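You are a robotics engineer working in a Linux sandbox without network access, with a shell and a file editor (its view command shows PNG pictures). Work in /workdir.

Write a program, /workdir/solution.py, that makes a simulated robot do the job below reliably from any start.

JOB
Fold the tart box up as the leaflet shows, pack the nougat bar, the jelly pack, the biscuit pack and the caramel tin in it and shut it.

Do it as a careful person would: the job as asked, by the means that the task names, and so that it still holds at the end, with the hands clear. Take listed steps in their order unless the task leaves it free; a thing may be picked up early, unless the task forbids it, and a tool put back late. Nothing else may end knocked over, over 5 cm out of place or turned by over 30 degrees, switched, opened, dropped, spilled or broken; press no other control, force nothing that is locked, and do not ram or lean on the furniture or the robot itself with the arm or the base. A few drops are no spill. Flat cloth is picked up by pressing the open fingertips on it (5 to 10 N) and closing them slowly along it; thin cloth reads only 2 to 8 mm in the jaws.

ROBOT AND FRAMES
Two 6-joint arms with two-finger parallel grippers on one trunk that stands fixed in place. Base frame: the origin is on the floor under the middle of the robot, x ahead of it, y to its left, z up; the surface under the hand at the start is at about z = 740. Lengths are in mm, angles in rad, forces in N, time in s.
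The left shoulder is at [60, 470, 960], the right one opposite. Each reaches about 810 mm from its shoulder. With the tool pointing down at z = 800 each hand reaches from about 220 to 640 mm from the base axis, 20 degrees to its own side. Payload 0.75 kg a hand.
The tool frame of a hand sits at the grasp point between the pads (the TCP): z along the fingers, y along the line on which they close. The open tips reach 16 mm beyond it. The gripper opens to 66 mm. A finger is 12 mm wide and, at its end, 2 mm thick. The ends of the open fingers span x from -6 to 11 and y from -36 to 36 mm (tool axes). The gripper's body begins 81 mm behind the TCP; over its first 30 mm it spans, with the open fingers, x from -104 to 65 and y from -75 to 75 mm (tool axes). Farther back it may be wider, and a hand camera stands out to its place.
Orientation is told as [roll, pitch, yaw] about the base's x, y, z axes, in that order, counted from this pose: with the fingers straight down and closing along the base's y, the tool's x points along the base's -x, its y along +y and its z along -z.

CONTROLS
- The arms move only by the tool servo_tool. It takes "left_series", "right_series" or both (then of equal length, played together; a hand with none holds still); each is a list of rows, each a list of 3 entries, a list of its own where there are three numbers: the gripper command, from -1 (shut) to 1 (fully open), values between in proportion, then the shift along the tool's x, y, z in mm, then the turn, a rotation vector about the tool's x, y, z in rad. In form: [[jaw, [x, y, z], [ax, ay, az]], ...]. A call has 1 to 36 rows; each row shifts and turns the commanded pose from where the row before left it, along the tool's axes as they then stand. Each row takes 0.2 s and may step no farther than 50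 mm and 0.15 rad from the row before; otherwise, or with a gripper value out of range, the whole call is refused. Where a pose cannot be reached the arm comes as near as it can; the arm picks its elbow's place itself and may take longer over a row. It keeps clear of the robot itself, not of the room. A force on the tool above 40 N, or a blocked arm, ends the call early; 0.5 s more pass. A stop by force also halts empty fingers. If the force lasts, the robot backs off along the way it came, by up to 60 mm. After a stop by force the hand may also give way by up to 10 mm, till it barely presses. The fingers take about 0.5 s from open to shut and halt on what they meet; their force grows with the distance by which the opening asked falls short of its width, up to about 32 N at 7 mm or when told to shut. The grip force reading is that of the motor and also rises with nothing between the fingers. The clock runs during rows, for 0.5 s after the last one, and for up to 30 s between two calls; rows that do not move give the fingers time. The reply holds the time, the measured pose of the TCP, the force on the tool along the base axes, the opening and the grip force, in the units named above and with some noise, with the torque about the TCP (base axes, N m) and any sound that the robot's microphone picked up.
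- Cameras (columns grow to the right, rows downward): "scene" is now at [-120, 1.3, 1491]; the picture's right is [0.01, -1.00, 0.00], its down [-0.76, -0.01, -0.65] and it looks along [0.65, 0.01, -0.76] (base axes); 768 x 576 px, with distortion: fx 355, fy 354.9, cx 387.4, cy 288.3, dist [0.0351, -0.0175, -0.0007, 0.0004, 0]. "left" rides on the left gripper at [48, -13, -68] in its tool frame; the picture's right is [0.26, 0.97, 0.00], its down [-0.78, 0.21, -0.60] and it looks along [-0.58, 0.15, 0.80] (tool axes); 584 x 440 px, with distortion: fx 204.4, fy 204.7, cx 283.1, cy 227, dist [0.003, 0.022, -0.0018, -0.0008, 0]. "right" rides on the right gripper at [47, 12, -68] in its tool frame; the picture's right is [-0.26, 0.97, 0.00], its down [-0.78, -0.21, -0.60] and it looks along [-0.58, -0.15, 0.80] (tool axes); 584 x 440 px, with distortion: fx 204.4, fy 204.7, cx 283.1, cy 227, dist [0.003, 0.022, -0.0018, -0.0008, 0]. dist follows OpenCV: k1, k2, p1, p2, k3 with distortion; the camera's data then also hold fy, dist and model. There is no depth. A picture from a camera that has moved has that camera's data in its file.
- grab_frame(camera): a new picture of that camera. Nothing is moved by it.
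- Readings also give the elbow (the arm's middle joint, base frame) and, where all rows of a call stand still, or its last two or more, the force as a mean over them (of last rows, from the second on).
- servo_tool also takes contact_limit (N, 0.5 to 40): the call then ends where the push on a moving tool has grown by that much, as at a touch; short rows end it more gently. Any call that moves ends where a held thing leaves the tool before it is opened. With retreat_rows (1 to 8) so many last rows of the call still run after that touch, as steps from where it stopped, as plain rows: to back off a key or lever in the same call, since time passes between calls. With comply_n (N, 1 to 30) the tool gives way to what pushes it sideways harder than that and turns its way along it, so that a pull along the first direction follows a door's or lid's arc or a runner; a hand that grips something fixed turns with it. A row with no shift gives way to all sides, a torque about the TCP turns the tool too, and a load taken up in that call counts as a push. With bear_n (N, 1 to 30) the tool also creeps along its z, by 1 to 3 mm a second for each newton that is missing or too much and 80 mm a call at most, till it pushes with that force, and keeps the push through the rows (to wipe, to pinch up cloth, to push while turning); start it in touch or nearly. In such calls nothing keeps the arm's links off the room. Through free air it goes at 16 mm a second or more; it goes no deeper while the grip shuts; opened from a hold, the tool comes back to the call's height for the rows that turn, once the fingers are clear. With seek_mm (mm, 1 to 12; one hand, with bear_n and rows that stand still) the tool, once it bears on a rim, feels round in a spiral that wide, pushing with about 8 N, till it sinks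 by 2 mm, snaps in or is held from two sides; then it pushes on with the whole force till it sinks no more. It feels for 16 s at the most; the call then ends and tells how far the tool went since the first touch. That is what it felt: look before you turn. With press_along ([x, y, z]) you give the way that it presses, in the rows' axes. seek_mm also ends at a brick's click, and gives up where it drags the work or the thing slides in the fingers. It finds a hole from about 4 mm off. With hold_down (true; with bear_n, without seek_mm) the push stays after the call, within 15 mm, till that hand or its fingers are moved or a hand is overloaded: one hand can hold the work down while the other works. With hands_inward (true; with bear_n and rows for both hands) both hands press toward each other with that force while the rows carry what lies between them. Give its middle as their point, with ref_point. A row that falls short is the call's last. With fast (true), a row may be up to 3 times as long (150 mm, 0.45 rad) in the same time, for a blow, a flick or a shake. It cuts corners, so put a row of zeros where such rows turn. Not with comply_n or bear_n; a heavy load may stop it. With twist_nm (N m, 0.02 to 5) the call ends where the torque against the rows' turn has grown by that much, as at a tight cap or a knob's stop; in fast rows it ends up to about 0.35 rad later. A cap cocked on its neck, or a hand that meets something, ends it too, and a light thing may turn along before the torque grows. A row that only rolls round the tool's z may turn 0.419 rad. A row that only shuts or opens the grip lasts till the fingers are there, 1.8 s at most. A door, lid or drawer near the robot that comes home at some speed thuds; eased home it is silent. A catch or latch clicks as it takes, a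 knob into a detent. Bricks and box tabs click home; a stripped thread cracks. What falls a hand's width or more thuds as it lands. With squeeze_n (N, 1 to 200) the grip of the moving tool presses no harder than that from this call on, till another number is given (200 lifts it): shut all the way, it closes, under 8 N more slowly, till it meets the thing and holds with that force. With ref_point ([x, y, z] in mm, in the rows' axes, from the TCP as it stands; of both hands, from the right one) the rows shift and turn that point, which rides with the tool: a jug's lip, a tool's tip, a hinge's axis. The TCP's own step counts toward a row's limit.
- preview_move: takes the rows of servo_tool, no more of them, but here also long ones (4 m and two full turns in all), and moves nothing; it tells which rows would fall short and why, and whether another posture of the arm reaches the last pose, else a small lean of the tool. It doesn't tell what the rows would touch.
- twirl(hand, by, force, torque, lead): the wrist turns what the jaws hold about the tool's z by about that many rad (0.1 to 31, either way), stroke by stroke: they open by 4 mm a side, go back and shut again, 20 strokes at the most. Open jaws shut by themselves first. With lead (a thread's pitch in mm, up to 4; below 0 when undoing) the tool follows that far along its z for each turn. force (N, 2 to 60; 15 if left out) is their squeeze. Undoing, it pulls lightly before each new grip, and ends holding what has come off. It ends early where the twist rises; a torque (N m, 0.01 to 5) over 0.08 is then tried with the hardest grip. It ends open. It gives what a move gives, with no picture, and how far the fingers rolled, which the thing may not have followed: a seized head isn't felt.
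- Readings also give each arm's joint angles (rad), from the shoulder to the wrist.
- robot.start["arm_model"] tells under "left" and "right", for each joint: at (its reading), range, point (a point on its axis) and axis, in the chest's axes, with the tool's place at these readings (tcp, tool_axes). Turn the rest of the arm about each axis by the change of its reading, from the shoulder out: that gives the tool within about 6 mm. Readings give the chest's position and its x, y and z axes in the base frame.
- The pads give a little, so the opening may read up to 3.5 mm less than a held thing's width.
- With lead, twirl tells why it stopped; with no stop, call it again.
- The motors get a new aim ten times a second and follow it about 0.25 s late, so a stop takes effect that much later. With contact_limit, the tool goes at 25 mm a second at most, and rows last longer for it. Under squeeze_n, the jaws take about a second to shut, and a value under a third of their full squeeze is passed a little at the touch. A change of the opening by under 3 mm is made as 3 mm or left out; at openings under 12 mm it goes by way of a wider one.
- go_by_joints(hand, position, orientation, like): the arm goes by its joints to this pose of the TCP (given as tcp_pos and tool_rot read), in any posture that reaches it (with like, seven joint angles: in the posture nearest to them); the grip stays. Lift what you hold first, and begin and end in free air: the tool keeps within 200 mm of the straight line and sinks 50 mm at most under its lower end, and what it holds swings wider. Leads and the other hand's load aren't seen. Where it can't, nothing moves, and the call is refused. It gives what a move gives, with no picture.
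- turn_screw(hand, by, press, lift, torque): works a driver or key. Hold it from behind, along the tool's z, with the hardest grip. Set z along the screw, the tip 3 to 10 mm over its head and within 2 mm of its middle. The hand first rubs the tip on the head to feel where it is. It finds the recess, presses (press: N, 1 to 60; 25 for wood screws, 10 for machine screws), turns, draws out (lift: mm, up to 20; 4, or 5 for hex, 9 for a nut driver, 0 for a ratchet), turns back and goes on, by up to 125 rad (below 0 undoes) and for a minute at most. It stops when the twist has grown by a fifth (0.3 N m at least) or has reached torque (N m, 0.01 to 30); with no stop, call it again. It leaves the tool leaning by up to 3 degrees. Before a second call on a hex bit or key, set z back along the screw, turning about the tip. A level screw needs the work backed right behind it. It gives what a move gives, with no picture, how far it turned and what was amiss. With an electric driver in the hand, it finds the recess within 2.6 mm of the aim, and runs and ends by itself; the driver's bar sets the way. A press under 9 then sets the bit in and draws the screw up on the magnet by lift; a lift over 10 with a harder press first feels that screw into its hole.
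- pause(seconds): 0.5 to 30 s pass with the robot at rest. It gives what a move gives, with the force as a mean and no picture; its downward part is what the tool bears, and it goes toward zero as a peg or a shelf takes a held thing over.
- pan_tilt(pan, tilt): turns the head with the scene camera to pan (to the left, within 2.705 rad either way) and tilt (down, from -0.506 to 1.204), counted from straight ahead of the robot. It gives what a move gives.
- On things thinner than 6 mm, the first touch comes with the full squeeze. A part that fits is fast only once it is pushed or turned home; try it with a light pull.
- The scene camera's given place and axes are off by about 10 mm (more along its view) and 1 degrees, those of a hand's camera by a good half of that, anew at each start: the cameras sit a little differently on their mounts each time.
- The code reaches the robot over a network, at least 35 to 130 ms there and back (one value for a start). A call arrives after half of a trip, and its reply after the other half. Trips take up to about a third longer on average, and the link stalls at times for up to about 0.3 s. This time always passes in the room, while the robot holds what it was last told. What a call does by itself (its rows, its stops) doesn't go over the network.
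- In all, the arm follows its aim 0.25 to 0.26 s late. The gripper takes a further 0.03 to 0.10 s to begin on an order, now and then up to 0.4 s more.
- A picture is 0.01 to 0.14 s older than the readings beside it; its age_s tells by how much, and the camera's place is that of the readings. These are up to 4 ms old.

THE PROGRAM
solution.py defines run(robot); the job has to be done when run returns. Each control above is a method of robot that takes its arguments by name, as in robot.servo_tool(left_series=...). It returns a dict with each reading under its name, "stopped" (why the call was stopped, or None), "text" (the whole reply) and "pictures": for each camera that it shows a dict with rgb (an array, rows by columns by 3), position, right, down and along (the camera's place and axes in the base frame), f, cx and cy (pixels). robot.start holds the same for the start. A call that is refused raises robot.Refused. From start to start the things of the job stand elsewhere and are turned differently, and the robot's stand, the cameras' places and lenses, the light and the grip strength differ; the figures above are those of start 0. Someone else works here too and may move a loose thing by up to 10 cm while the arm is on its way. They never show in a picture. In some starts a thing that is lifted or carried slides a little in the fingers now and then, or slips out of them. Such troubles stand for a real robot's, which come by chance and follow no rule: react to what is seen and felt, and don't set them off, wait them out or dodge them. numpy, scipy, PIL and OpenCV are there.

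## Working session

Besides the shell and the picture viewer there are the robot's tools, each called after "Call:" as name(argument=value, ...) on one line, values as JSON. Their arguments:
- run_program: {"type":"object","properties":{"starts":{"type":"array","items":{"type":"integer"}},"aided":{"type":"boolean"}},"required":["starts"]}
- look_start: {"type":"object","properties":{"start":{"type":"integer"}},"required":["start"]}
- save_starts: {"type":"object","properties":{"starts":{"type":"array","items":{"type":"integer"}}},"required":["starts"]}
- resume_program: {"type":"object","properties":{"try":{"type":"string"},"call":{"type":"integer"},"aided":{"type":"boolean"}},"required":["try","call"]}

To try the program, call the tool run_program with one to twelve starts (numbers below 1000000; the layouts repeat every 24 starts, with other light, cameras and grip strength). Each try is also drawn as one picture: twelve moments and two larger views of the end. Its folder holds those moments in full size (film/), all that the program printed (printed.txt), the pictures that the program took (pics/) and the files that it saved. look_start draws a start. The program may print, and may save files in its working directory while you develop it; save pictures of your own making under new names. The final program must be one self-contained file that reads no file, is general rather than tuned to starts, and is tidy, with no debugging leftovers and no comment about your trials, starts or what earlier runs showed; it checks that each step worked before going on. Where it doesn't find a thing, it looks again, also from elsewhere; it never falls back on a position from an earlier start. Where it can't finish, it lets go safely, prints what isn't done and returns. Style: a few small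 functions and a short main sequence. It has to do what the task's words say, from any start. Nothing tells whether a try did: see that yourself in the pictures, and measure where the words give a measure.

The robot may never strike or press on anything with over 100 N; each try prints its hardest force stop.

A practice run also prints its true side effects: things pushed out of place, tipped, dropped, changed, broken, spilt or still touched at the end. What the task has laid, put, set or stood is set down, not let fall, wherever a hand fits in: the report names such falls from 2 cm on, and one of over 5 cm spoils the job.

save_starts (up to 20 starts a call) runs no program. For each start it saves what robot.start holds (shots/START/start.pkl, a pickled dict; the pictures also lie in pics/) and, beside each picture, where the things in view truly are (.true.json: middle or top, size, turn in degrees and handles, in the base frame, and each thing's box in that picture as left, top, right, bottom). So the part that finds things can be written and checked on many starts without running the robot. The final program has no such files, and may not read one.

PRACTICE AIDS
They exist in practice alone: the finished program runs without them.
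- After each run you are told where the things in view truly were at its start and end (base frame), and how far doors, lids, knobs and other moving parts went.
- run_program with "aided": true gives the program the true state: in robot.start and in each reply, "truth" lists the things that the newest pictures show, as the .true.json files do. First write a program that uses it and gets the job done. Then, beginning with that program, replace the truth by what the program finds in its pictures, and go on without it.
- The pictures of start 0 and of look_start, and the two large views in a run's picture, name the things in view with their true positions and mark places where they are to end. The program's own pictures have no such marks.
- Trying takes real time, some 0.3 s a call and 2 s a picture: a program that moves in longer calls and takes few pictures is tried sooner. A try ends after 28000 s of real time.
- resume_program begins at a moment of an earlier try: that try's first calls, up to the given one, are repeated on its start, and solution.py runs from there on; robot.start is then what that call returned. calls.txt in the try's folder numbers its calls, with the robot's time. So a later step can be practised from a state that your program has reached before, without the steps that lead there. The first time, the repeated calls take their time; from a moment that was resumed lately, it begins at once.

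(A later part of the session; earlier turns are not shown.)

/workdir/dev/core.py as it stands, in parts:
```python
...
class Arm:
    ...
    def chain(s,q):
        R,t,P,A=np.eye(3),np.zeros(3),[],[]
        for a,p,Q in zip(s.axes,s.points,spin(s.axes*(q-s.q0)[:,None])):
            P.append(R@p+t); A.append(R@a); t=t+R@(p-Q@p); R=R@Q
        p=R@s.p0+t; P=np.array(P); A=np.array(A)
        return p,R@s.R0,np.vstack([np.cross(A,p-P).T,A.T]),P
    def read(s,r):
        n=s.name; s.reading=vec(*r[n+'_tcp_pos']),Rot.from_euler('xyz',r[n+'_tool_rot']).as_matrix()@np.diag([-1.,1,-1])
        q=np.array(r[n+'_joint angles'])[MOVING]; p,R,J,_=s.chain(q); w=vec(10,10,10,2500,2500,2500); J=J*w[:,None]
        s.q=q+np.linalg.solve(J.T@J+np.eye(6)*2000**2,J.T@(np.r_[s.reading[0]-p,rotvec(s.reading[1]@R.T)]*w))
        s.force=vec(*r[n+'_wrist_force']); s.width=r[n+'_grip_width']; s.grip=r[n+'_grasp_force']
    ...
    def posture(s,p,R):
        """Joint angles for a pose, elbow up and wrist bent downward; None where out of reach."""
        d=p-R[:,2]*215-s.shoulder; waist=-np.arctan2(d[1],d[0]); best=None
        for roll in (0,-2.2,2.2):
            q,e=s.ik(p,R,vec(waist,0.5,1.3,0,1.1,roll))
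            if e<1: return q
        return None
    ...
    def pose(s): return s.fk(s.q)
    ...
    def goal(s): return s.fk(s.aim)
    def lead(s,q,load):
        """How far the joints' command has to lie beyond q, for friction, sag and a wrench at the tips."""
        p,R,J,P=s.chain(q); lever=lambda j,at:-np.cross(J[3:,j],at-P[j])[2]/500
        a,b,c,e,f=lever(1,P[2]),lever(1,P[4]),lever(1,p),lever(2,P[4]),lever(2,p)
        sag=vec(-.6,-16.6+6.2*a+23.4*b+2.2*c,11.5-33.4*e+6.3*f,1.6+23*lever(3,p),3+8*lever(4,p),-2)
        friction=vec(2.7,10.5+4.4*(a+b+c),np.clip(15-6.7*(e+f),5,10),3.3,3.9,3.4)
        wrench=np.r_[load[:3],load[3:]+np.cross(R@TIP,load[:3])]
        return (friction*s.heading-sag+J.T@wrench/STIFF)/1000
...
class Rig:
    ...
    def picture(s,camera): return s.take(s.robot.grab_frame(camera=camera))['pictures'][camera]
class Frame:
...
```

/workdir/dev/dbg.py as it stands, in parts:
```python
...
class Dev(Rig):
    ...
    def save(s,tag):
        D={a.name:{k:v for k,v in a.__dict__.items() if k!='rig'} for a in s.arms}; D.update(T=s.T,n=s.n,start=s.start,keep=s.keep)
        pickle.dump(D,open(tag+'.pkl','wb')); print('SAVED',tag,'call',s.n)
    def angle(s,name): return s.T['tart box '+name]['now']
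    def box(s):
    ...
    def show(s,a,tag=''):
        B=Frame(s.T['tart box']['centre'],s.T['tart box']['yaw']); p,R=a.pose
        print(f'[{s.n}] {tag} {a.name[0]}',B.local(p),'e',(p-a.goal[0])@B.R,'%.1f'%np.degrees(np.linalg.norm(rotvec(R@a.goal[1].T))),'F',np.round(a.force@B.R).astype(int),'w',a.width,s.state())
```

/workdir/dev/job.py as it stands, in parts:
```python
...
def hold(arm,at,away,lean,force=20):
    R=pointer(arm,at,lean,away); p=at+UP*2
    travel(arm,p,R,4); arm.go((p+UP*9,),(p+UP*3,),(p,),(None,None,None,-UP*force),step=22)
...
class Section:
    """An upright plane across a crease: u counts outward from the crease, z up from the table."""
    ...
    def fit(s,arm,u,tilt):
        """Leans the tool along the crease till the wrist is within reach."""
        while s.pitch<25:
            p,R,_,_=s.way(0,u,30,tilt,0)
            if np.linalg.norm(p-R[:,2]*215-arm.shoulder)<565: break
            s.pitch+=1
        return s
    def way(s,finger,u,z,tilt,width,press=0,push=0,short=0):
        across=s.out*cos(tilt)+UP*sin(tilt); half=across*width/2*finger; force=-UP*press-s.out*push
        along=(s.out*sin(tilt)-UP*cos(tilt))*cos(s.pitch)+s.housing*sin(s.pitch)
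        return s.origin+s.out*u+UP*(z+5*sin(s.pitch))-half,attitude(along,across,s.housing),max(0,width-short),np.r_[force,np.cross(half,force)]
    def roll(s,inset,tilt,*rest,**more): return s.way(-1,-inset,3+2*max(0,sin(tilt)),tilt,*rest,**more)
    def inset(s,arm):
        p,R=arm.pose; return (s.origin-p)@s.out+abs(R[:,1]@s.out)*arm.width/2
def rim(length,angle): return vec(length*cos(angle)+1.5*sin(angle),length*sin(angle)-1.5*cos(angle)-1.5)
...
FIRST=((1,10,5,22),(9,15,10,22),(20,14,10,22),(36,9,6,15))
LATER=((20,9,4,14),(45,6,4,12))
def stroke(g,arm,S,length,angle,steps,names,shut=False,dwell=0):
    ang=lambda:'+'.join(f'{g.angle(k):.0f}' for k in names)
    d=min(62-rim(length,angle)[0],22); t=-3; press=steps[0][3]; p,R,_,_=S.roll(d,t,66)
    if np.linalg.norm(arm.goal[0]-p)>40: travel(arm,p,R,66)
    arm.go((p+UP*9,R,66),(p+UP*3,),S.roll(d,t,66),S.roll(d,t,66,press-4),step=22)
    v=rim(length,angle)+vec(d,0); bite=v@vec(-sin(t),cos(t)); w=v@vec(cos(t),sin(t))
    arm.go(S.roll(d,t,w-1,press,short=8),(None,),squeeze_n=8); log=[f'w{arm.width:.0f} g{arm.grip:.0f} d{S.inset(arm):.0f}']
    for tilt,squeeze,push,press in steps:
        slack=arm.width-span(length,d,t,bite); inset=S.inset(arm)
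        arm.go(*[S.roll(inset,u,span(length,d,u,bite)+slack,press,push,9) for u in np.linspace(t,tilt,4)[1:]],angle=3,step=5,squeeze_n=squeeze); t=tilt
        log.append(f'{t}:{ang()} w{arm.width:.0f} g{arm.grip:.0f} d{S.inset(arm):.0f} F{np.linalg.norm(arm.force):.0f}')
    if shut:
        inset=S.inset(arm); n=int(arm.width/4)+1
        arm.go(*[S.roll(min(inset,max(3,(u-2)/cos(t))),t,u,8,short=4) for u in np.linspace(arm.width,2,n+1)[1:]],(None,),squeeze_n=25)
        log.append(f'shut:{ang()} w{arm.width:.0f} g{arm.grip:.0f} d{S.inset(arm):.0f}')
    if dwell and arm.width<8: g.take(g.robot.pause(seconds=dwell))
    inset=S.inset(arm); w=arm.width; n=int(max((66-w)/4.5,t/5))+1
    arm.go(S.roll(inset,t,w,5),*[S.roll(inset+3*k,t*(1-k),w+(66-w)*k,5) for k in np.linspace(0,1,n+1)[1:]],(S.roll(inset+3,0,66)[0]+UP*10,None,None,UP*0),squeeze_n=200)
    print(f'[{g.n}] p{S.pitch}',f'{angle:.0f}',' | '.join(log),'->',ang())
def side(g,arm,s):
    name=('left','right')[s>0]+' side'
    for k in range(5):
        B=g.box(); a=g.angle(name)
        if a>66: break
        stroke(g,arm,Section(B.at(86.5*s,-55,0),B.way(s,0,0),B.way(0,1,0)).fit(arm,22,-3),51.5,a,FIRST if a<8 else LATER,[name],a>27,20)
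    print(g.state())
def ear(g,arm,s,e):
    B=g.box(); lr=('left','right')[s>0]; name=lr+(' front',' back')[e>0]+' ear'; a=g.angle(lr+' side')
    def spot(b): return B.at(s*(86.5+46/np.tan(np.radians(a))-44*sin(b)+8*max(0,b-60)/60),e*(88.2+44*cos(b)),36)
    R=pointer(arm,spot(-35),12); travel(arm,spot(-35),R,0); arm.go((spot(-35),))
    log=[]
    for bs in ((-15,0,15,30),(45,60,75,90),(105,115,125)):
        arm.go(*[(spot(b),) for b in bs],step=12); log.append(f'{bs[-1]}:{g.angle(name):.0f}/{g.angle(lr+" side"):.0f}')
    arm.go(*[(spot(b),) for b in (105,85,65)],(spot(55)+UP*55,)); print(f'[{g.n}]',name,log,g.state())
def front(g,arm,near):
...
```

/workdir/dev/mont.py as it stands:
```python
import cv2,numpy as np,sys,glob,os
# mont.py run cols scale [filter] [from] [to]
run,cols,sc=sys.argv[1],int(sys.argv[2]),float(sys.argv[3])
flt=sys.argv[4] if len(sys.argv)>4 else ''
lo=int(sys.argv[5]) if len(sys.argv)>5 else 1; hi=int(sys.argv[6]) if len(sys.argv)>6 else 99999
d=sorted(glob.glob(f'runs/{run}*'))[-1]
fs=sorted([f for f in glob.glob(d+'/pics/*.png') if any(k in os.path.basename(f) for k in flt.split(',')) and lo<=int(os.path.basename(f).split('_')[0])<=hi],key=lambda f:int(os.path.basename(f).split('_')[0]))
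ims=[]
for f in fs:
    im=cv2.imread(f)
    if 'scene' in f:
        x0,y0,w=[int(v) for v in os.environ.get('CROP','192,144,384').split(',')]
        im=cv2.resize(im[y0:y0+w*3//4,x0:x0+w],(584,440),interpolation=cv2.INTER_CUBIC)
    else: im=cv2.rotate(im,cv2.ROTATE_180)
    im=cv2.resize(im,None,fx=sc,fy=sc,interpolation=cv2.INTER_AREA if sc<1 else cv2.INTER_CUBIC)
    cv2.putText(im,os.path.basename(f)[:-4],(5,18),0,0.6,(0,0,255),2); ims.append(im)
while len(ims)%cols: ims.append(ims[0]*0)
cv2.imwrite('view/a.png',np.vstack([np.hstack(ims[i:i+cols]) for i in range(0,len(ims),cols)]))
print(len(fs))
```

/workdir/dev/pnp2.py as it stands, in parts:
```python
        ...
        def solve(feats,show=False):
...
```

Call:
resume_program(try="024_start21", call=6, aided=true)

```text
start 21: the program crashed; ended at 159 s after 60 calls; force stops 0; side effects: tart box lid is still touched; picture: runs/037_start21/film.png
truly, at the start (base frame, mm): tart box middle [459.0, 6.0, 741.0], turned -170.0 degrees; nougat bar middle [436.0, 375.0, 749.0], turned -77.0 degrees; tart box inside top [459.0, 4.0, 743.0], turned -170.0 degrees; jelly pack middle [598.0, 345.0, 749.0], turned -168.0 degrees; biscuit pack middle [491.0, -494.0, 749.0], turned -168.0 degrees; caramel tin middle [323.0, -387.0, 749.0], turned 152.0 degrees; tart box right back ear middle [368.0, -128.0, 741.0], turned to 0.0 degrees (shut 90.0, open 0.0); tart box right front ear middle [328.0, 102.0, 741.0], turned to -0.0 degrees (shut 90.0, open 0.0); tart box right side middle [348.0, -13.0, 741.0], turned to 0.0 degrees (shut 90.0, open 0.0); tart box wall top middle [434.0, 150.0, 741.0], turned to -0.0 degrees (shut 90.0, open 0.0); tart box inner wall middle [429.0,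 178.0, 741.0], turned to 0.0 degrees (shut 90.0, open 0.0); tart box front wall middle [439.0, 121.0, 741.0], turned to -0.0 degrees (shut 90.0, open 0.0); tart box right lid wing middle [398.0, -241.0, 741.0], turned to 0.0 degrees (shut 90.0, open 0.0); tart box back wall middle [479.0, -110.0, 741.0], turned to -0.0 degrees (shut 90.0, open 0.0); tart box lid middle [498.0, -220.0, 741.0], turned to 0.0 degrees (shut 90.0, open 0.0); tart box left front ear middle [549.0, 141.0, 741.0], turned to -0.0 degrees (shut 90.0, open 0.0)
truly, at the end (base frame, mm): tart box middle [394.0, 62.0, 742.0], turned -163.0 degrees; nougat bar middle [436.0, 375.0, 749.0], turned -77.0 degrees; tart box inside top [395.0, 60.0, 743.0], turned -163.0 degrees; jelly pack middle [598.0, 345.0, 749.0], turned -168.0 degrees; biscuit pack middle [491.0, -494.0, 749.0], turned -168.0 degrees; caramel tin middle [323.0, -387.0, 749.0], turned 152.0 degrees; tart box lid middle [461.0, -157.0, 741.0], turned to 0.0 degrees (shut 90.0, open 0.0); tart box back wall middle [429.0, -50.0, 741.0], turned to -0.0 degrees (shut 90.0, open 0.0); tart box right back ear middle [341.0, -76.0, 767.0], turned to 0.0 degrees (shut 90.0, open 0.0); tart box left side middle [502.0, 95.0, 742.0], turned to 0.0 degrees (shut 90.0, open 0.0); tart box left lid wing middle [560.0, -131.0, 742.0], turned to 0.1 degrees (shut 90.0, open 0.0); tart box right lid wing middle [365.0, -190.0, 742.0], turned to 0.1 degrees (shut 90.0, open 0.0); tart box left front ear middle [467.0, 207.0, 742.0], turned to 0.0 degrees (shut 90.0, open 0.0); tart box left back ear middle [536.0, -17.0, 742.0], turned to 0.1 degrees (shut 90.0, open 0.0); tart box lid flap middle [493.0, -260.0, 742.0], turned to 0.1 degrees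 (shut 90.0, open 0.0); tart box front wall middle [360.0, 174.0, 742.0], turned to 0.0 degrees (shut 90.0, open 0.0)
truly, parts that move: tart box right back ear turns from 90 (shut) to 0 (open) degrees: 0 at the start, 0 to 0 on the way, 0 at the end; tart box right front ear turns from 90 (shut) to 0 (open) degrees: -0 at the start, -0 to -0 on the way, 0 at the end; tart box right side turns from 90 (shut) to 0 (open) degrees: 0 at the start, 0 to 133.7 on the way, 79.5 at the end; tart box wall top turns from 90 (shut) to 0 (open) degrees: -0 at the start, -0 to 0.1 on the way, 0.1 at the end; tart box inner wall turns from 90 (shut) to 0 (open) degrees: 0 at the start, 0 to 0 on the way, -0 at the end; tart box front wall turns from 90 (shut) to 0 (open) degrees: -0 at the start, -0 to -0 on the way, 0 at the end; tart box right lid wing turns from 90 (shut) to 0 (open) degrees: 0 at the start, 0 to 0.1 on the way, 0.1 at the end; tart box back wall turns from 90 (shut) to 0 (open) degrees: -0 at the start, -0 to -0 on the way, -0 at the end
+8*max(0,b-60)/60),e*(88.2+44*cos(b)),36)
/workdir/dev/core.py:117: RuntimeWarning: invalid value encountered in matmul
  def at(s,x,y,z): return s.centre+s.R@vec(x,y,z)
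  r = _umath_linalg.det(a, signature=signature)
Traceback (most recent call last):
  File "solution.py", line 7, in run
    ear(g,F,-1,-1); ear(g,F,1,-1); g.save('ears'); B=g.box()
    ~~~^^^^^^^^^^^
  File "/workdir/dev/job.py", line 70, in ear
    R=pointer(arm,spot(-35),12); travel(arm,spot(-35),R,0); arm.go((spot(-35),))
                                 ~~~~~~^^^^^^^^^^^^^^^^^^^
  File "/workdir/dev/job.py", line 12, in travel
    rise(arm,height); arm.fly(vec(p[0],p[1],max(p[2],TABLE+height)),R,opening)
                      ~~~~~~~^^^^^^^^^^^^^^^^^^^^^^^^^^^^^^^^^^^^^^^^^^^^^^^^^
  File "/workdir/dev/core.py", line 97, in fly
    def fly(s,p,R,opening=None): return s.rig.play({s:s.swing(p,R,opening)})
                                                      ~~~~~~~^^^^^^^^^^^^^
  File "/workdir/dev/core.py", line 82, in swing
    q=s.posture(p,R)
  File "/workdir/dev/core.py", line 52, in posture
    q,e=s.ik(p,R,vec(waist,0.5,1.3,0,1.1,roll))
        ~~~~^^^^^^^^^^^^^^^^^^^^^^^^^^^^^^^^^^^
  File "/workdir/dev/core.py", line 44, in ik
    a,A,J,_=s.chain(q); e=np.r_[p-a,rotvec(R@A.T)]*w
                                    ~~~~~~^^^^^^^
  File "/workdir/dev/core.py", line 10, in rotvec
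    def rotvec(R): return Rot.from_matrix(R).as_rotvec()
                          ~~~~~~~~~~~~~~~^^^
  File "scipy/spatial/transform/_rotation.pyx", line 1159, in scipy.spatial.transform._rotation.Rotation.from_matrix
numpy.linalg.LinAlgError: SVD did not converge
```

```bash
cd /workdir; cat runs/037_start21/printed.txt | head -20; ls runs/037_start21 runs/037_start21/film
```

```text
  !! 6 ['taken']
[16] p0 0 w62 g7 d7 | 1:3 w57 g9 d7 F21 | 9:12 w56 g16 d7 F30 | 20:24 w55 g13 d7 F31 | 36:15 w45 g0 d7 F15 -> 15
[21] p0 15 w55 g0 d6 | 20:40 w52 g5 d6 F19 | 45:65 w46 g4 d4 F25 -> 30
[28] p0 30 w55 g0 d11 | 20:66 w40 g1 d8 F15 | 45:110 w19 g0 d6 F20 | shut:133 w2 g33 d3 -> 80
box 437,68,742 -176 t0 rs=80
[37] p16 0 w60 g8 d10 | 1:4 w59 g8 d11 F25 | 9:11 w53 g10 d13 F24 | 20:0 w42 g0 d17 F22 | 36:0 w31 g0 d17 F10 -> 0
[44] p9 0 w61 g8 d10 | 1:4 w59 g8 d12 F25 | 9:11 w54 g12 d14 F25 | 20:0 w42 g0 d15 F22 | 36:0 w31 g0 d16 F12 -> 0
[51] p3 0 w61 g8 d10 | 1:4 w59 g9 d11 F25 | 9:11 w56 g16 d14 F24 | 20:0 w46 g0 d18 F21 | 36:0 w34 g0 d20 F12 -> 0
[58] p0 0 w60 g9 d9 | 1:4 w59 g9 d10 F24 | 9:11 w55 g13 d13 F24 | 20:0 w44 g0 d17 F22 | 36:0 w32 g0 d21 F15 -> 0
[65] p0 0 w60 g9 d9 | 1:4 w58 g9 d10 F24 | 9:11 w55 g16 d13 F25 | 20:0 w43 g0 d20 F19 | 36:0 w31 g0 d24 F10 -> 0
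box 394,62,742 -163 t0 rs~80
SAVED sides call 65
/workdir/dev/job.py:69: RuntimeWarning: divide by zero encountered in scalar divide
  def spot(b): return B.at(s*(86.5+46/np.tan(np.radians(a))-44*sin(b)+8*max(0,b-60)/60),e*(88.2+44*cos(b)),36)
/workdir/dev/core.py:117: RuntimeWarning: invalid value encountered in matmul
  def at(s,x,y,z): return s.centre+s.R@vec(x,y,z)
numpy/linalg/_linalg.py:2431: RuntimeWarning: invalid value encountered in det
  r = _umath_linalg.det(a, signature=signature)
Traceback (most recent call last):
runs/037_start21:
calls.txt
film
film.png
pics
printed.txt
sides.pkl
solution.py

runs/037_start21/film:
00_17s.png
01_23s.png
02_34s.png
03_40s.png
04_51s.png
05_81s.png
06_92s.png
07_105s.png
08_119s.png
09_127s.png
10_144s.png
11_159s.png
```

View /workdir/runs/037_start21/film.png

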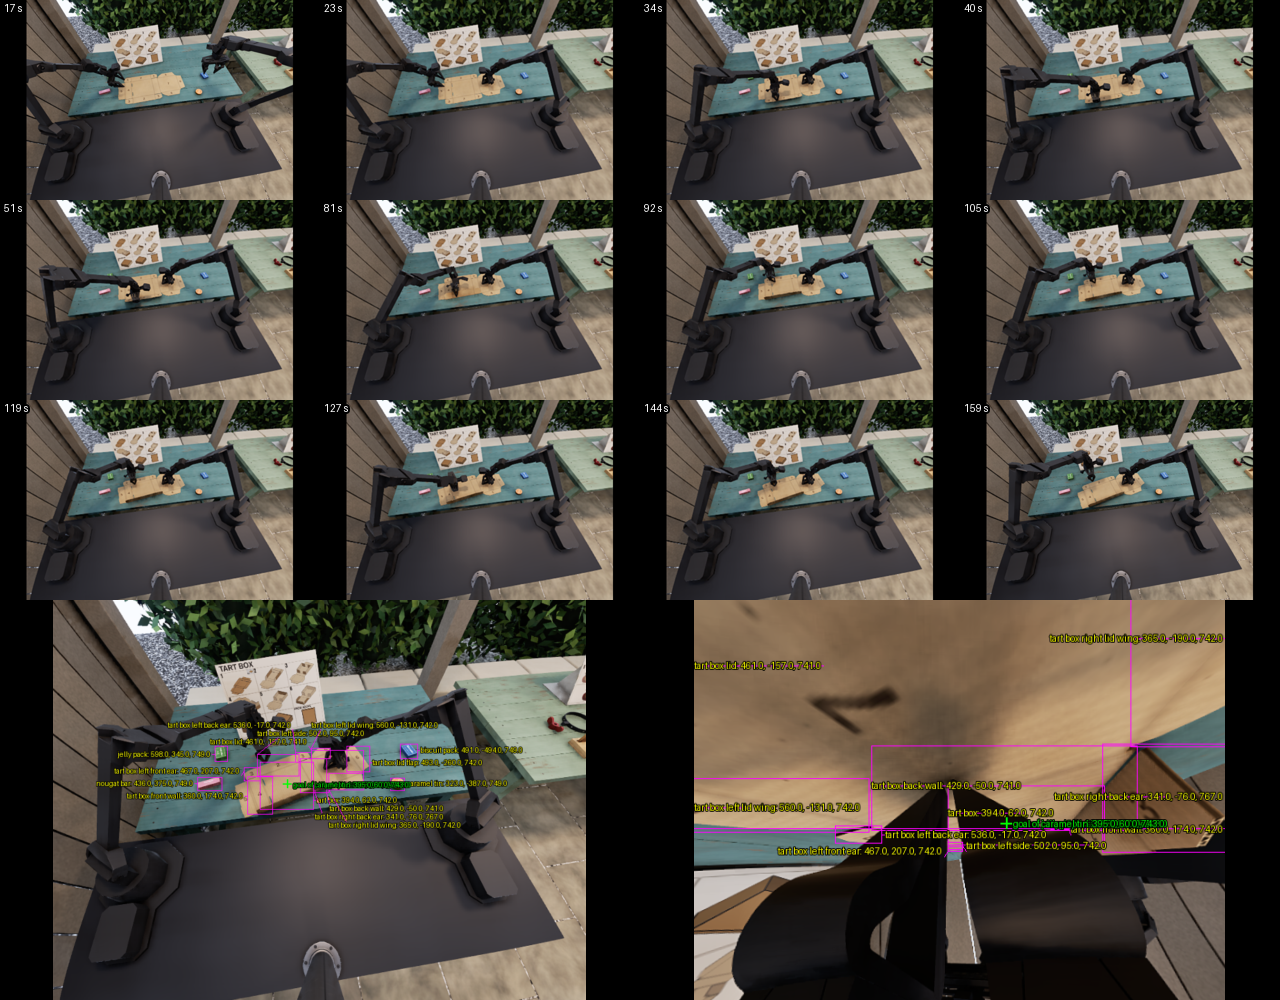

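```bash
cd /workdir; python3 - <<'E'
s=open('dev/job.py').read()
s=s.replace("""        log.append(f'{t}:{ang()} w{arm.width:.0f} g{arm.grip:.0f} d{S.inset(arm):.0f} F{np.linalg.norm(arm.force):.0f}')""",
"""        log.append(f'{t}:{ang()} w{arm.width:.0f} g{arm.grip:.0f} d{S.inset(arm):.0f} b{(g.box().centre-b0)@S.out:.0f} F{arm.force@S.out:.0f},{arm.force@S.housing:.0f},{arm.force[2]:.0f} h'+''.join('-0+'[int(h)+1] for h in arm.heading))
        if arm.grip<1 and angle<8: break""")
s=s.replace("    d=min(62-rim(length,angle)[0],22); t=-3;","    b0=g.box().centre; d=min(62-rim(length,angle)[0],22); t=-3;")
s=s.replace("def side(g,arm,s):","def side(g,arm,s,first=FIRST):").replace("FIRST if a<8 else LATER,[name]","first if a<8 else LATER,[name]")
s=s.replace("        if a>66: break","        if a>66 or k>1 and a<2: break")
open('dev/job.py','w').write(s)
E
cat > solution.py <<'E'
import sys; sys.path.insert(0,'/workdir/dev')
from job import *
def run(robot):
    g=Dev(robot,resume=('024','dragged')); F,H=g.left,g.right; B=g.box()
    hold(H,B.at(0,175,3),B.way(0,1,0),35,25)
    side(g,F,-1,((1,10,4,27),(9,14,6,28),(20,14,6,28),(36,9,4,18))); 
    side(g,F,1); g.save('sides')
    if min(g.angle('left side'),g.angle('right side'))<60: return
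    ear(g,F,-1,-1); ear(g,F,1,-1); g.save('ears'); B=g.box()
    hold(H,B.at(0,50,3),B.way(0,1,0),40); B=g.box()
    stroke(g,F,Section(B.at(0,-142.5,0),B.way(0,-1,0),B.way(-1,0,0)),57.2,0,FIRST,['wall top','inner wall']); g.save('inner')
    front(g,F,1); g.picture('scene')
E
```

```text
(no output)
```

Call:
resume_program(try="024_start21", call=6, aided=true)

```text
start 21: the program ran to its end; ended at 113 s after 36 calls; force stops 0; side effects: tart box lid is still touched; picture: runs/038_start21/film.png
truly, at the start (base frame, mm): tart box middle [459.0, 6.0, 741.0], turned -170.0 degrees; nougat bar middle [436.0, 375.0, 749.0], turned -77.0 degrees; tart box inside top [459.0, 4.0, 743.0], turned -170.0 degrees; jelly pack middle [598.0, 345.0, 749.0], turned -168.0 degrees; biscuit pack middle [491.0, -494.0, 749.0], turned -168.0 degrees; caramel tin middle [323.0, -387.0, 749.0], turned 152.0 degrees; tart box right back ear middle [368.0, -128.0, 741.0], turned to 0.0 degrees (shut 90.0, open 0.0); tart box right front ear middle [328.0, 102.0, 741.0], turned to -0.0 degrees (shut 90.0, open 0.0); tart box right side middle [348.0, -13.0, 741.0], turned to 0.0 degrees (shut 90.0, open 0.0); tart box wall top middle [434.0, 150.0, 741.0], turned to -0.0 degrees (shut 90.0, open 0.0); tart box inner wall middle [429.0, 178.0, 741.0], turned to 0.0 degrees (shut 90.0, open 0.0); tart box front wall middle [439.0, 121.0, 741.0], turned to -0.0 degrees (shut 90.0, open 0.0); tart box right lid wing middle [398.0, -241.0, 741.0], turned to 0.0 degrees (shut 90.0, open 0.0); tart box back wall middle [479.0, -110.0, 741.0], turned to -0.0 degrees (shut 90.0, open 0.0); tart box lid middle [498.0, -220.0, 741.0], turned to 0.0 degrees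 (shut 90.0, open 0.0); tart box left front ear middle [549.0, 141.0, 741.0], turned to -0.0 degrees (shut 90.0, open 0.0)
truly, at the end (base frame, mm): tart box middle [425.0, 68.0, 742.0], turned -172.0 degrees; nougat bar middle [436.0, 375.0, 749.0], turned -77.0 degrees; tart box inside top [425.0, 66.0, 743.0], turned -172.0 degrees; jelly pack middle [598.0, 345.0, 749.0], turned -168.0 degrees; biscuit pack middle [491.0, -494.0, 749.0], turned -168.0 degrees; caramel tin middle [323.0, -387.0, 749.0], turned 152.0 degrees; tart box lid middle [455.0, -160.0, 741.0], turned to 0.0 degrees (shut 90.0, open 0.0); tart box right side middle [334.0, 56.0, 767.0], turned to 79.1 degrees (shut 90.0, open 0.0); tart box back wall middle [440.0, -49.0, 741.0], turned to -0.0 degrees (shut 90.0, open 0.0); tart box right front ear middle [319.0, 172.0, 767.0], turned to -0.0 degrees (shut 90.0, open 0.0); tart box right back ear middle [349.0, -60.0, 767.0], turned to 0.0 degrees (shut 90.0, open 0.0); tart box right lid wing middle [354.0, -176.0, 742.0], turned to 0.1 degrees (shut 90.0, open 0.0); tart box left lid wing middle [556.0, -149.0, 742.0], turned to 0.1 degrees (shut 90.0, open 0.0); tart box left back ear middle [551.0, -33.0, 742.0], turned to 0.0 degrees (shut 90.0, open 0.0); tart box front wall middle [409.0, 184.0, 742.0], turned to 0.0 degrees (shut 90.0, open 0.0); tart box wall top middle [405.0, 213.0, 742.0], turned to 0.1 degrees (shut 90.0, open 0.0)
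truly, parts that move: tart box right back ear turns from 90 (shut) to 0 (open) degrees: 0 at the start, 0 to 0 on the way, 0 at the end; tart box right front ear turns from 90 (shut) to 0 (open) degrees: -0 at the start, -0 to -0 on the way, -0 at the end; tart box right side turns from 90 (shut) to 0 (open) degrees: 0 at the start, 0 to 133.7 on the way, 79.1 at the end; tart box wall top turns from 90 (shut) to 0 (open) degrees: -0 at the start, -0 to 0.1 on the way, 0.1 at the end; tart box inner wall turns from 90 (shut) to 0 (open) degrees: 0 at the start, 0 to 0 on the way, 0 at the end; tart box front wall turns from 90 (shut) to 0 (open) degrees: -0 at the start, -0 to -0 on the way, 0 at the end; tart box right lid wing turns from 90 (shut) to 0 (open) degrees: 0 at the start, 0 to 0.1 on the way, 0.1 at the end; tart box back wall turns from 90 (shut) to 0 (open) degrees: -0 at the start, -0 to -0 on the way, -0 at the end
  !! 6 ['taken']
[15] p16 0 w61 g8 d11 | 1:4 w60 g9 d12 b-2 F21,13,13 h+-+--- | 9:12 w57 g12 d14 b-6 F21,9,16 h+-+--+ | 20:0 w45 g0 d15 b-7 F17,7,16 h+-+--+ -> 0
[21] p11 0 w61 g6 d10 | 1:4 w59 g9 d11 b-2 F19,14,14 h+-+--+ | 9:12 w56 g13 d13 b-6 F21,10,15 h+-+--+ | 20:0 w44 g0 d14 b-7 F18,10,15 h+-+--+ -> 0
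box 424,68,742 -172 t0 
[30] p0 0 w61 g5 d6 | 1:3 w56 g9 d6 b-0 F7,-6,20 h-+-++- | 9:12 w55 g15 d6 b-0 F16,-7,20 h-+-++- | 20:24 w55 g14 d7 b-0 F17,-5,22 h-+-++- | 36:41 w52 g8 d6 b-0 F16,-7,19 h-+-++- -> 16
[35] p0 16 w54 g2 d7 | 20:41 w51 g6 d7 b-0 F9,-6,15 h-+-++- | 45:66 w45 g6 d3 b-0 F18,-12,18 h-+-++- -> 32
[42] p0 32 w52 g0 d12 | 20:73 w36 g0 d11 b0 F8,-7,15 h-+-++- | 45:118 w15 g0 d9 b0 F12,-7,11 h-+-++- | shut:134 w2 g33 d6 -> 79
box 425,68,742 -172 t0 rs=79
SAVED sides call 42
```

```bash
cd /workdir; sed -n 8,16p runs/038_start21/calls.txt | cut -c1-300; cat dev/fric2.py | head -60
```

```text
8 23.2 s servo_tool
9 26.4 s servo_tool
10 29.3 s servo_tool
11 30.4 s servo_tool
12 31.6 s servo_tool
13 32.9 s servo_tool
14 34.7 s servo_tool
15 37.6 s servo_tool
16 40.1 s servo_tool
from lib import *
np.set_printoptions(precision=2)
S=[]
for s in (8,21,4):
    D=pickle.load(open(f'runs/009_start{s}/log.pkl','rb'))
    for h in SH:
        k=Kin(D['start'],h)
        for l in D['log']:
            if l['h']==h and 'qb' in l:
                p,R,J,P=k.fk(l['qb'],True)
                l['lev']=lambda j,pt,J=J,P=P: -np.cross(J[3:,j],pt-P[j])[2]/500
                l['pts']=(P[2],P[4],p); l['id']=(s,h); l['R']=R; S.append(l)
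ids=sorted({l['id'] for l in S})
for j in range(6):
  for mode in (0,1,2):
    A=[];b=[];I=[]
    for l in S:
        mv=l['qb'][j]-l['qa'][j]
        if abs(mv)<0.008 or np.sign(mv)!=np.sign(l['d'][j]): continue
        if j in(3,5) and abs(l['qb'][4])<0.5: continue
        sg=np.sign(mv); e,w,p=l['pts']; f=[1,sg]
        if j==1: L=[l['lev'](j,e),l['lev'](j,w),l['lev'](j,p)]; f+=L+[sg*(L[0]+L[1]+L[2])/3]
        if j==2: L=[l['lev'](j,w),l['lev'](j,p)]; f+=L+[sg*(L[0]+L[1])/2]
        if j in(3,4): L=l['lev'](j,p); f+=[L]
        if mode>=1: f+=[np.sign(l['d'][i]) for i in range(6) if i!=j]
        if mode==2: f+=[float(l['id']==i) for i in ids[1:]]
        A.append(f); b.append((l['qb'][j]-l['qc'][j])*1000)
    A=np.array(A);b=np.array(b); x=np.linalg.lstsq(A,b,rcond=None)[0]
    print(j,len(b),'sd %.1f'%np.std(A@x-b),x)
```

```bash
cd /workdir; python3 - <<'E'
s=open('dev/job.py').read()
s=s.replace(""" F{arm.force@S.out:.0f},{arm.force@S.housing:.0f},{arm.force[2]:.0f} h'+''.join('-0+'[int(h)+1] for h in arm.heading))""",
""" e{(arm.pose[0]-arm.goal[0])@np.c_[S.out,S.housing,UP]} q{np.round((arm.q-arm.aim)*1000).astype(int)}'); g.picture(arm.name) if PICS else 0""")
s=s.replace("LOG=[]","PICS=1")
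s=s.replace("' | '.join(log)","'\\n   '.join(log)")
open('dev/job.py','w').write(s)
E
cat > solution.py <<'E'
import sys; sys.path.insert(0,'/workdir/dev')
from job import *
def run(robot):
    g=Dev(robot,resume=('024','dragged')); F,H=g.left,g.right; B=g.box()
    hold(H,B.at(0,175,3),B.way(0,1,0),35,25); g.show(H)
    for steps in (((1,10,0,27),(5,14,0,28),(9,14,0,28),(14,14,0,28),(20,14,0,28),(36,9,0,18)),((1,10,0,30),(5,16,0,34),(9,16,0,34),(14,16,0,34),(20,16,0,34),(36,9,0,18))):
        B=g.box()
        if g.angle('left side')<8: stroke(g,F,Section(B.at(-86.5,-55,0),B.way(-1,0,0),B.way(0,1,0)).fit(F,22,-3),51.5,0,steps,['left side'])
E
```

```text
(no output)
```

Call:
resume_program(try="024_start21", call=6, aided=true)

```text
start 21: the program ran to its end; ended at 54 s after 25 calls; force stops 0; side effects: tart box lid is still touched; picture: runs/039_start21/film.png
truly, at the start (base frame, mm): tart box middle [459.0, 6.0, 741.0], turned -170.0 degrees; nougat bar middle [436.0, 375.0, 749.0], turned -77.0 degrees; tart box inside top [459.0, 4.0, 743.0], turned -170.0 degrees; jelly pack middle [598.0, 345.0, 749.0], turned -168.0 degrees; biscuit pack middle [491.0, -494.0, 749.0], turned -168.0 degrees; caramel tin middle [323.0, -387.0, 749.0], turned 152.0 degrees; tart box right back ear middle [368.0, -128.0, 741.0], turned to 0.0 degrees (shut 90.0, open 0.0); tart box right front ear middle [328.0, 102.0, 741.0], turned to -0.0 degrees (shut 90.0, open 0.0); tart box right side middle [348.0, -13.0, 741.0], turned to 0.0 degrees (shut 90.0, open 0.0); tart box wall top middle [434.0, 150.0, 741.0], turned to -0.0 degrees (shut 90.0, open 0.0); tart box inner wall middle [429.0, 178.0, 741.0], turned to 0.0 degrees (shut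 90.0, open 0.0); tart box front wall middle [439.0, 121.0, 741.0], turned to -0.0 degrees (shut 90.0, open 0.0); tart box right lid wing middle [398.0, -241.0, 741.0], turned to 0.0 degrees (shut 90.0, open 0.0); tart box back wall middle [479.0, -110.0, 741.0], turned to -0.0 degrees (shut 90.0, open 0.0); tart box lid middle [498.0, -220.0, 741.0], turned to 0.0 degrees (shut 90.0, open 0.0); tart box left front ear middle [549.0, 141.0, 741.0], turned to -0.0 degrees (shut 90.0, open 0.0)
truly, at the end (base frame, mm): tart box middle [431.0, 68.0, 742.0], turned -174.0 degrees; nougat bar middle [436.0, 375.0, 749.0], turned -77.0 degrees; tart box inside top [432.0, 67.0, 743.0], turned -174.0 degrees; jelly pack middle [598.0, 345.0, 749.0], turned -168.0 degrees; biscuit pack middle [491.0, -494.0, 749.0], turned -168.0 degrees; caramel tin middle [323.0, -387.0, 749.0], turned 152.0 degrees; tart box lid middle [454.0, -160.0, 741.0], turned to 0.0 degrees (shut 90.0, open 0.0); tart box left side middle [543.0, 79.0, 742.0], turned to 0.1 degrees (shut 90.0, open 0.0); tart box back wall middle [443.0, -48.0, 741.0], turned to -0.0 degrees (shut 90.0, open 0.0); tart box left front ear middle [531.0, 196.0, 742.0], turned to 0.0 degrees (shut 90.0, open 0.0); tart box right lid wing middle [353.0, -173.0, 742.0], turned to 0.1 degrees (shut 90.0, open 0.0); tart box left lid wing middle [556.0, -153.0, 742.0], turned to 0.1 degrees (shut 90.0, open 0.0); tart box right back ear middle [332.0, -59.0, 742.0], turned to 0.0 degrees (shut 90.0, open 0.0); tart box left back ear middle [554.0, -37.0, 742.0], turned to 0.0 degrees (shut 90.0, open 0.0); tart box front wall middle [420.0, 185.0, 742.0], turned to 0.0 degrees (shut 90.0, open 0.0); tart box wall top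 middle [417.0, 214.0, 742.0], turned to 0.1 degrees (shut 90.0, open 0.0)
truly, parts that move: tart box right back ear turns from 90 (shut) to 0 (open) degrees: 0 at the start, 0 to 0 on the way, 0 at the end; tart box right front ear turns from 90 (shut) to 0 (open) degrees: -0 at the start, -0 to -0 on the way, 0 at the end; tart box right side turns from 90 (shut) to 0 (open) degrees: 0 at the start, 0 to 0 on the way, 0 at the end; tart box wall top turns from 90 (shut) to 0 (open) degrees: -0 at the start, -0 to 0.1 on the way, 0.1 at the end; tart box inner wall turns from 90 (shut) to 0 (open) degrees: 0 at the start, 0 to 0 on the way, 0 at the end; tart box front wall turns from 90 (shut) to 0 (open) degrees: -0 at the start, -0 to -0 on the way, 0 at the end; tart box right lid wing turns from 90 (shut) to 0 (open) degrees: 0 at the start, 0 to 0.1 on the way, 0.1 at the end; tart box back wall turns from 90 (shut) to 0 (open) degrees: -0 at the start, -0 to -0 on the way, -0 at the end
  !! 6 ['taken']
[8]  r [  0.9 172.8   3.4] e [ 0.6 -2.  -1.6] 0.5 F [-6 -4 24] w 4.4 box 438,68,742 -176 t0 
[20] p16 0 w61 g8 d11
   1:5 w61 g8 d11 b-1 e[-0.6  0.   1.3] q[  6 -11  17 -14 -16   8]
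   5:10 w59 g12 d11 b-1 e[-0.4 -0.9  1.1] q[  4  -9  14 -16 -12   9]
   9:12 w58 g12 d11 b-3 e[-0.8 -2.1  0.7] q[ 0 -9 15 -8 -8  2]
   14:0 w47 g0 d11 b-3 e[-4.7 -2.6 -1. ] q[ 3 -9 19 -7  0  6] -> 0
[31] p14 0 w62 g9 d11
   1:5 w61 g9 d11 b-1 e[-0.7 -0.3  1.4] q[  6 -12  18 -17 -15   9]
   5:9 w60 g16 d12 b-2 e[-1.  -1.3  0.8] q[  4 -11  20 -16 -15   7]
   9:13 w58 g16 d11 b-3 e[-0.6 -2.3  0.6] q[  1  -8  13 -13  -6   7]
   14:0 w47 g0 d11 b-4 e[-4.4 -3.2 -1.1] q[ 1 -8 17  0  5  1] -> 0
```

```bash
cd /workdir; cat > dev/t1.py <<'E'
from job import *
D=pickle.load(open('/workdir/runs/024_start21/dragged.pkl','rb'))
a=Arm(None,'left',D['start']); a.__dict__.update(D['left'])
B=Frame((438,68),-176); S=Section(B.at(-86.5,-55,0),B.way(-1,0,0),B.way(0,1,0),16)
E=np.c_[S.out,S.housing,UP]
np.set_printoptions(precision=2)
for t,dq in ((1,[6,-11,17,-14,-16,8]),(5,[4,-9,14,-16,-12,9]),(9,[0,-9,15,-8,-8,2])):
    p,R,w,L=S.roll(11,t,60,28,0); q=a.posture(p,R); P,Q,J,_=a.chain(q)
    a.heading=np.zeros(6)
    print('q',q,'lead',(a.lead(q,L)-a.lead(q,L*0))*1000)
    tip=S.origin-S.out*11+UP*3
    Jt=J.copy(); Jt[:3]+=np.cross(J[3:].T,tip-P).T; Jt[:3]/=1000
    tau=-STIFF*np.array(dq)/1000
    W=np.linalg.solve(Jt.T,tau); print('dW at inner tip',W[:3]@E,W[3:]@E)
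    F=np.linalg.lstsq((Jt[:3]/STIFF**.5).T,tau/STIFF**.5,rcond=None)[0]; print(' point force',F@E,'res mrad',(tau-Jt[:3].T@F)/STIFF*1000)
    print(' tip shift',Jt[:3]@np.array(dq)@E,'rot deg',np.degrees(Jt[3:]@np.array(dq)/1000)@E)
    C=Jt[:3]@np.diag(1/STIFF)@Jt[:3].T*1000; print(E.T@C@E)
E
cd dev; python3 t1.py; cd ..; CROP=142,150,300 python3 dev/mont.py 039 4 1 left 0 8; ls runs/039_start21/pics
```

```text
q [ 0.54  0.96  1.06  0.26  0.96 -1.08] lead [  0.    59.36  34.27 -37.5    1.09  -5.68]
dW at inner tip [41.29 25.23 -3.28] [  5.11 -10.53  -3.75]
 point force [ 1.3   0.91 -1.39] res mrad [ -5.34   9.35 -16.35  14.86  19.07  -8.24]
 tip shift [-0.79  0.18  0.78] rot deg [ 0.35  0.79 -0.04]
[[ 1.89 -0.91  0.61]
 [-0.91  2.22  0.73]
 [ 0.61  0.73  1.61]]
q [ 0.56  0.92  1.15  0.23  0.85 -1.07] lead [  0.    59.45  35.11 -31.33   4.61  -5.48]
dW at inner tip [30.3  18.75 -2.9 ] [ 3.45 -7.95 -2.71]
 point force [ 1.56  1.68 -1.77] res mrad [ -4.87   7.08 -12.78  14.74  16.    -9.68]
 tip shift [-0.34 -1.01  0.6 ] rot deg [ 0.44  0.69 -0.03]
[[ 1.89 -0.86  0.67]
 [-0.86  2.17  0.73]
 [ 0.67  0.73  1.61]]
q [ 0.58  0.88  1.23  0.18  0.75 -1.05] lead [  0.    59.53  35.91 -25.14   8.18  -5.26]
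dW at inner tip [27.19 19.63 -3.43] [ 3.95 -6.7  -1.78]
 point force [ 3.02  3.35 -3.24] res mrad [ -2.     5.75 -12.14   5.05  15.48  -3.41]
 tip shift [-0.67 -2.32  0.63] rot deg [ 0.27  0.32 -0.05]
[[ 1.88 -0.8   0.72]
 [-0.8   2.11  0.72]
 [ 0.72  0.72  1.62]]
010_scene.json
010_scene.png
019_left.json
019_left.png
021_left.json
021_left.png
024_left.json
024_left.png
026_left.json
026_left.png
033_left.json
033_left.png
035_left.json
035_left.png
037_left.json
037_left.png
040_left.json
040_left.pngTraceback (most recent call last):
  File "/workdir/dev/mont.py", line 18, in <module>
    cv2.imwrite('view/a.png',np.vstack([np.hstack(ims[i:i+cols]) for i in range(0,len(ims),cols)]))
                             ~~~~~~~~~^^^^^^^^^^^^^^^^^^^^^^^^^^^^^^^^^^^^^^^^^^^^^^^^^^^^^^^^^^^^
    return _nx.concatenate(arrs, 0, dtype=dtype, casting=casting)
           ~~~~~~~~~~~~~~~^^^^^^^^^^^^^^^^^^^^^^^^^^^^^^^^^^^^^^^
ValueError: need at least one array to concatenate
```

```bash
cd /workdir; cat dev/mont.py; rm -f view/a.png; CROP=142,120,300 python3 dev/mont.py 039 4 1.2 left 0 99
```

```text
import cv2,numpy as np,sys,glob,os
# mont.py run cols scale [filter] [from] [to]
run,cols,sc=sys.argv[1],int(sys.argv[2]),float(sys.argv[3])
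flt=sys.argv[4] if len(sys.argv)>4 else ''
lo=int(sys.argv[5]) if len(sys.argv)>5 else 1; hi=int(sys.argv[6]) if len(sys.argv)>6 else 99999
d=sorted(glob.glob(f'runs/{run}*'))[-1]
fs=sorted([f for f in glob.glob(d+'/pics/*.png') if any(k in os.path.basename(f) for k in flt.split(',')) and lo<=int(os.path.basename(f).split('_')[0])<=hi],key=lambda f:int(os.path.basename(f).split('_')[0]))
ims=[]
for f in fs:
    im=cv2.imread(f)
    if 'scene' in f:
        x0,y0,w=[int(v) for v in os.environ.get('CROP','192,144,384').split(',')]
        im=cv2.resize(im[y0:y0+w*3//4,x0:x0+w],(584,440),interpolation=cv2.INTER_CUBIC)
    else: im=cv2.rotate(im,cv2.ROTATE_180)
    im=cv2.resize(im,None,fx=sc,fy=sc,interpolation=cv2.INTER_AREA if sc<1 else cv2.INTER_CUBIC)
    cv2.putText(im,os.path.basename(f)[:-4],(5,18),0,0.6,(0,0,255),2); ims.append(im)
while len(ims)%cols: ims.append(ims[0]*0)
cv2.imwrite('view/a.png',np.vstack([np.hstack(ims[i:i+cols]) for i in range(0,len(ims),cols)]))
print(len(fs))
8
```

View /workdir/view/a.png

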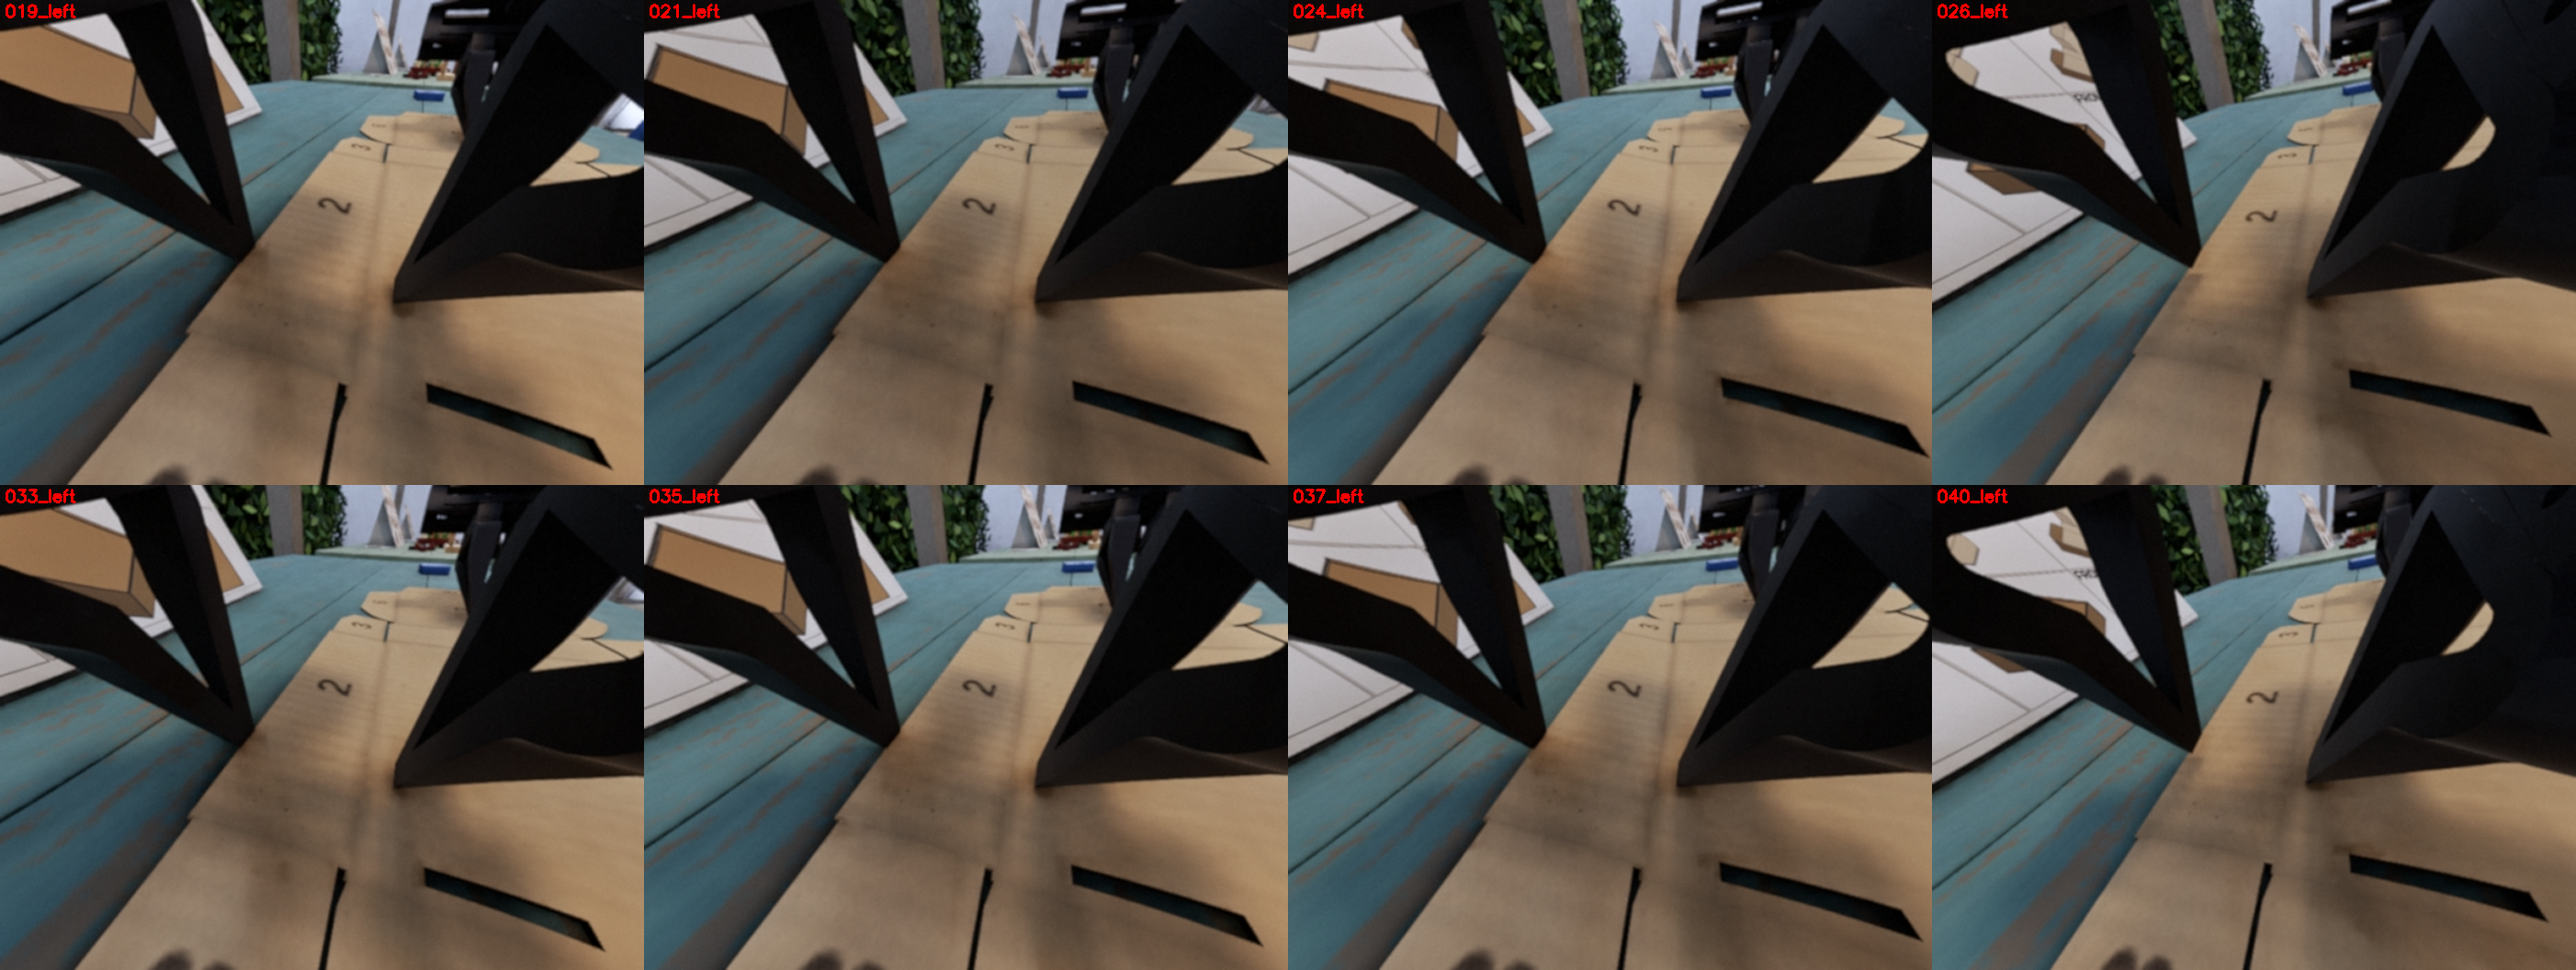

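```bash
cd /workdir; python3 - <<'E'
s=open('dev/job.py').read()
s=s.replace("PICS=1","PICS=0")
s=s.replace("""        while s.pitch<25:""","""        way=-np.sign((arm.shoulder-s.origin)@s.housing)
        while abs(s.pitch)<25:""").replace("            s.pitch+=1","            s.pitch+=way").replace("z+5*sin(s.pitch)","z+5*abs(sin(s.pitch))")
s=s.replace(" q{np.round((arm.q-arm.aim)*1000).astype(int)}'"," q{np.round((arm.q-arm.aim)*1000).astype(int)} F{np.round(arm.force@np.c_[S.out,S.housing,UP])}'")
open('dev/job.py','w').write(s)
E
cat > solution.py <<'E'
import sys; sys.path.insert(0,'/workdir/dev')
from job import *
def run(robot):
    g=Dev(robot,resume=('024','dragged')); F,H=g.left,g.right; B=g.box()
    hold(H,B.at(30,75,3),B.way(0,1,0),42,25); g.show(H)
    for steps in (((1,10,5,27),(20,15,8,28),(36,9,4,18)),((1,10,5,30),(20,18,12,32),(36,9,4,18))):
        B=g.box()
        if g.angle('left side')<8: stroke(g,F,Section(B.at(-86.5,-55,0),B.way(-1,0,0),B.way(0,-1,0)).fit(F,22,-3),51.5,0,steps,['left side'])
    g.picture('scene')
E
```

```text
(no output)
```

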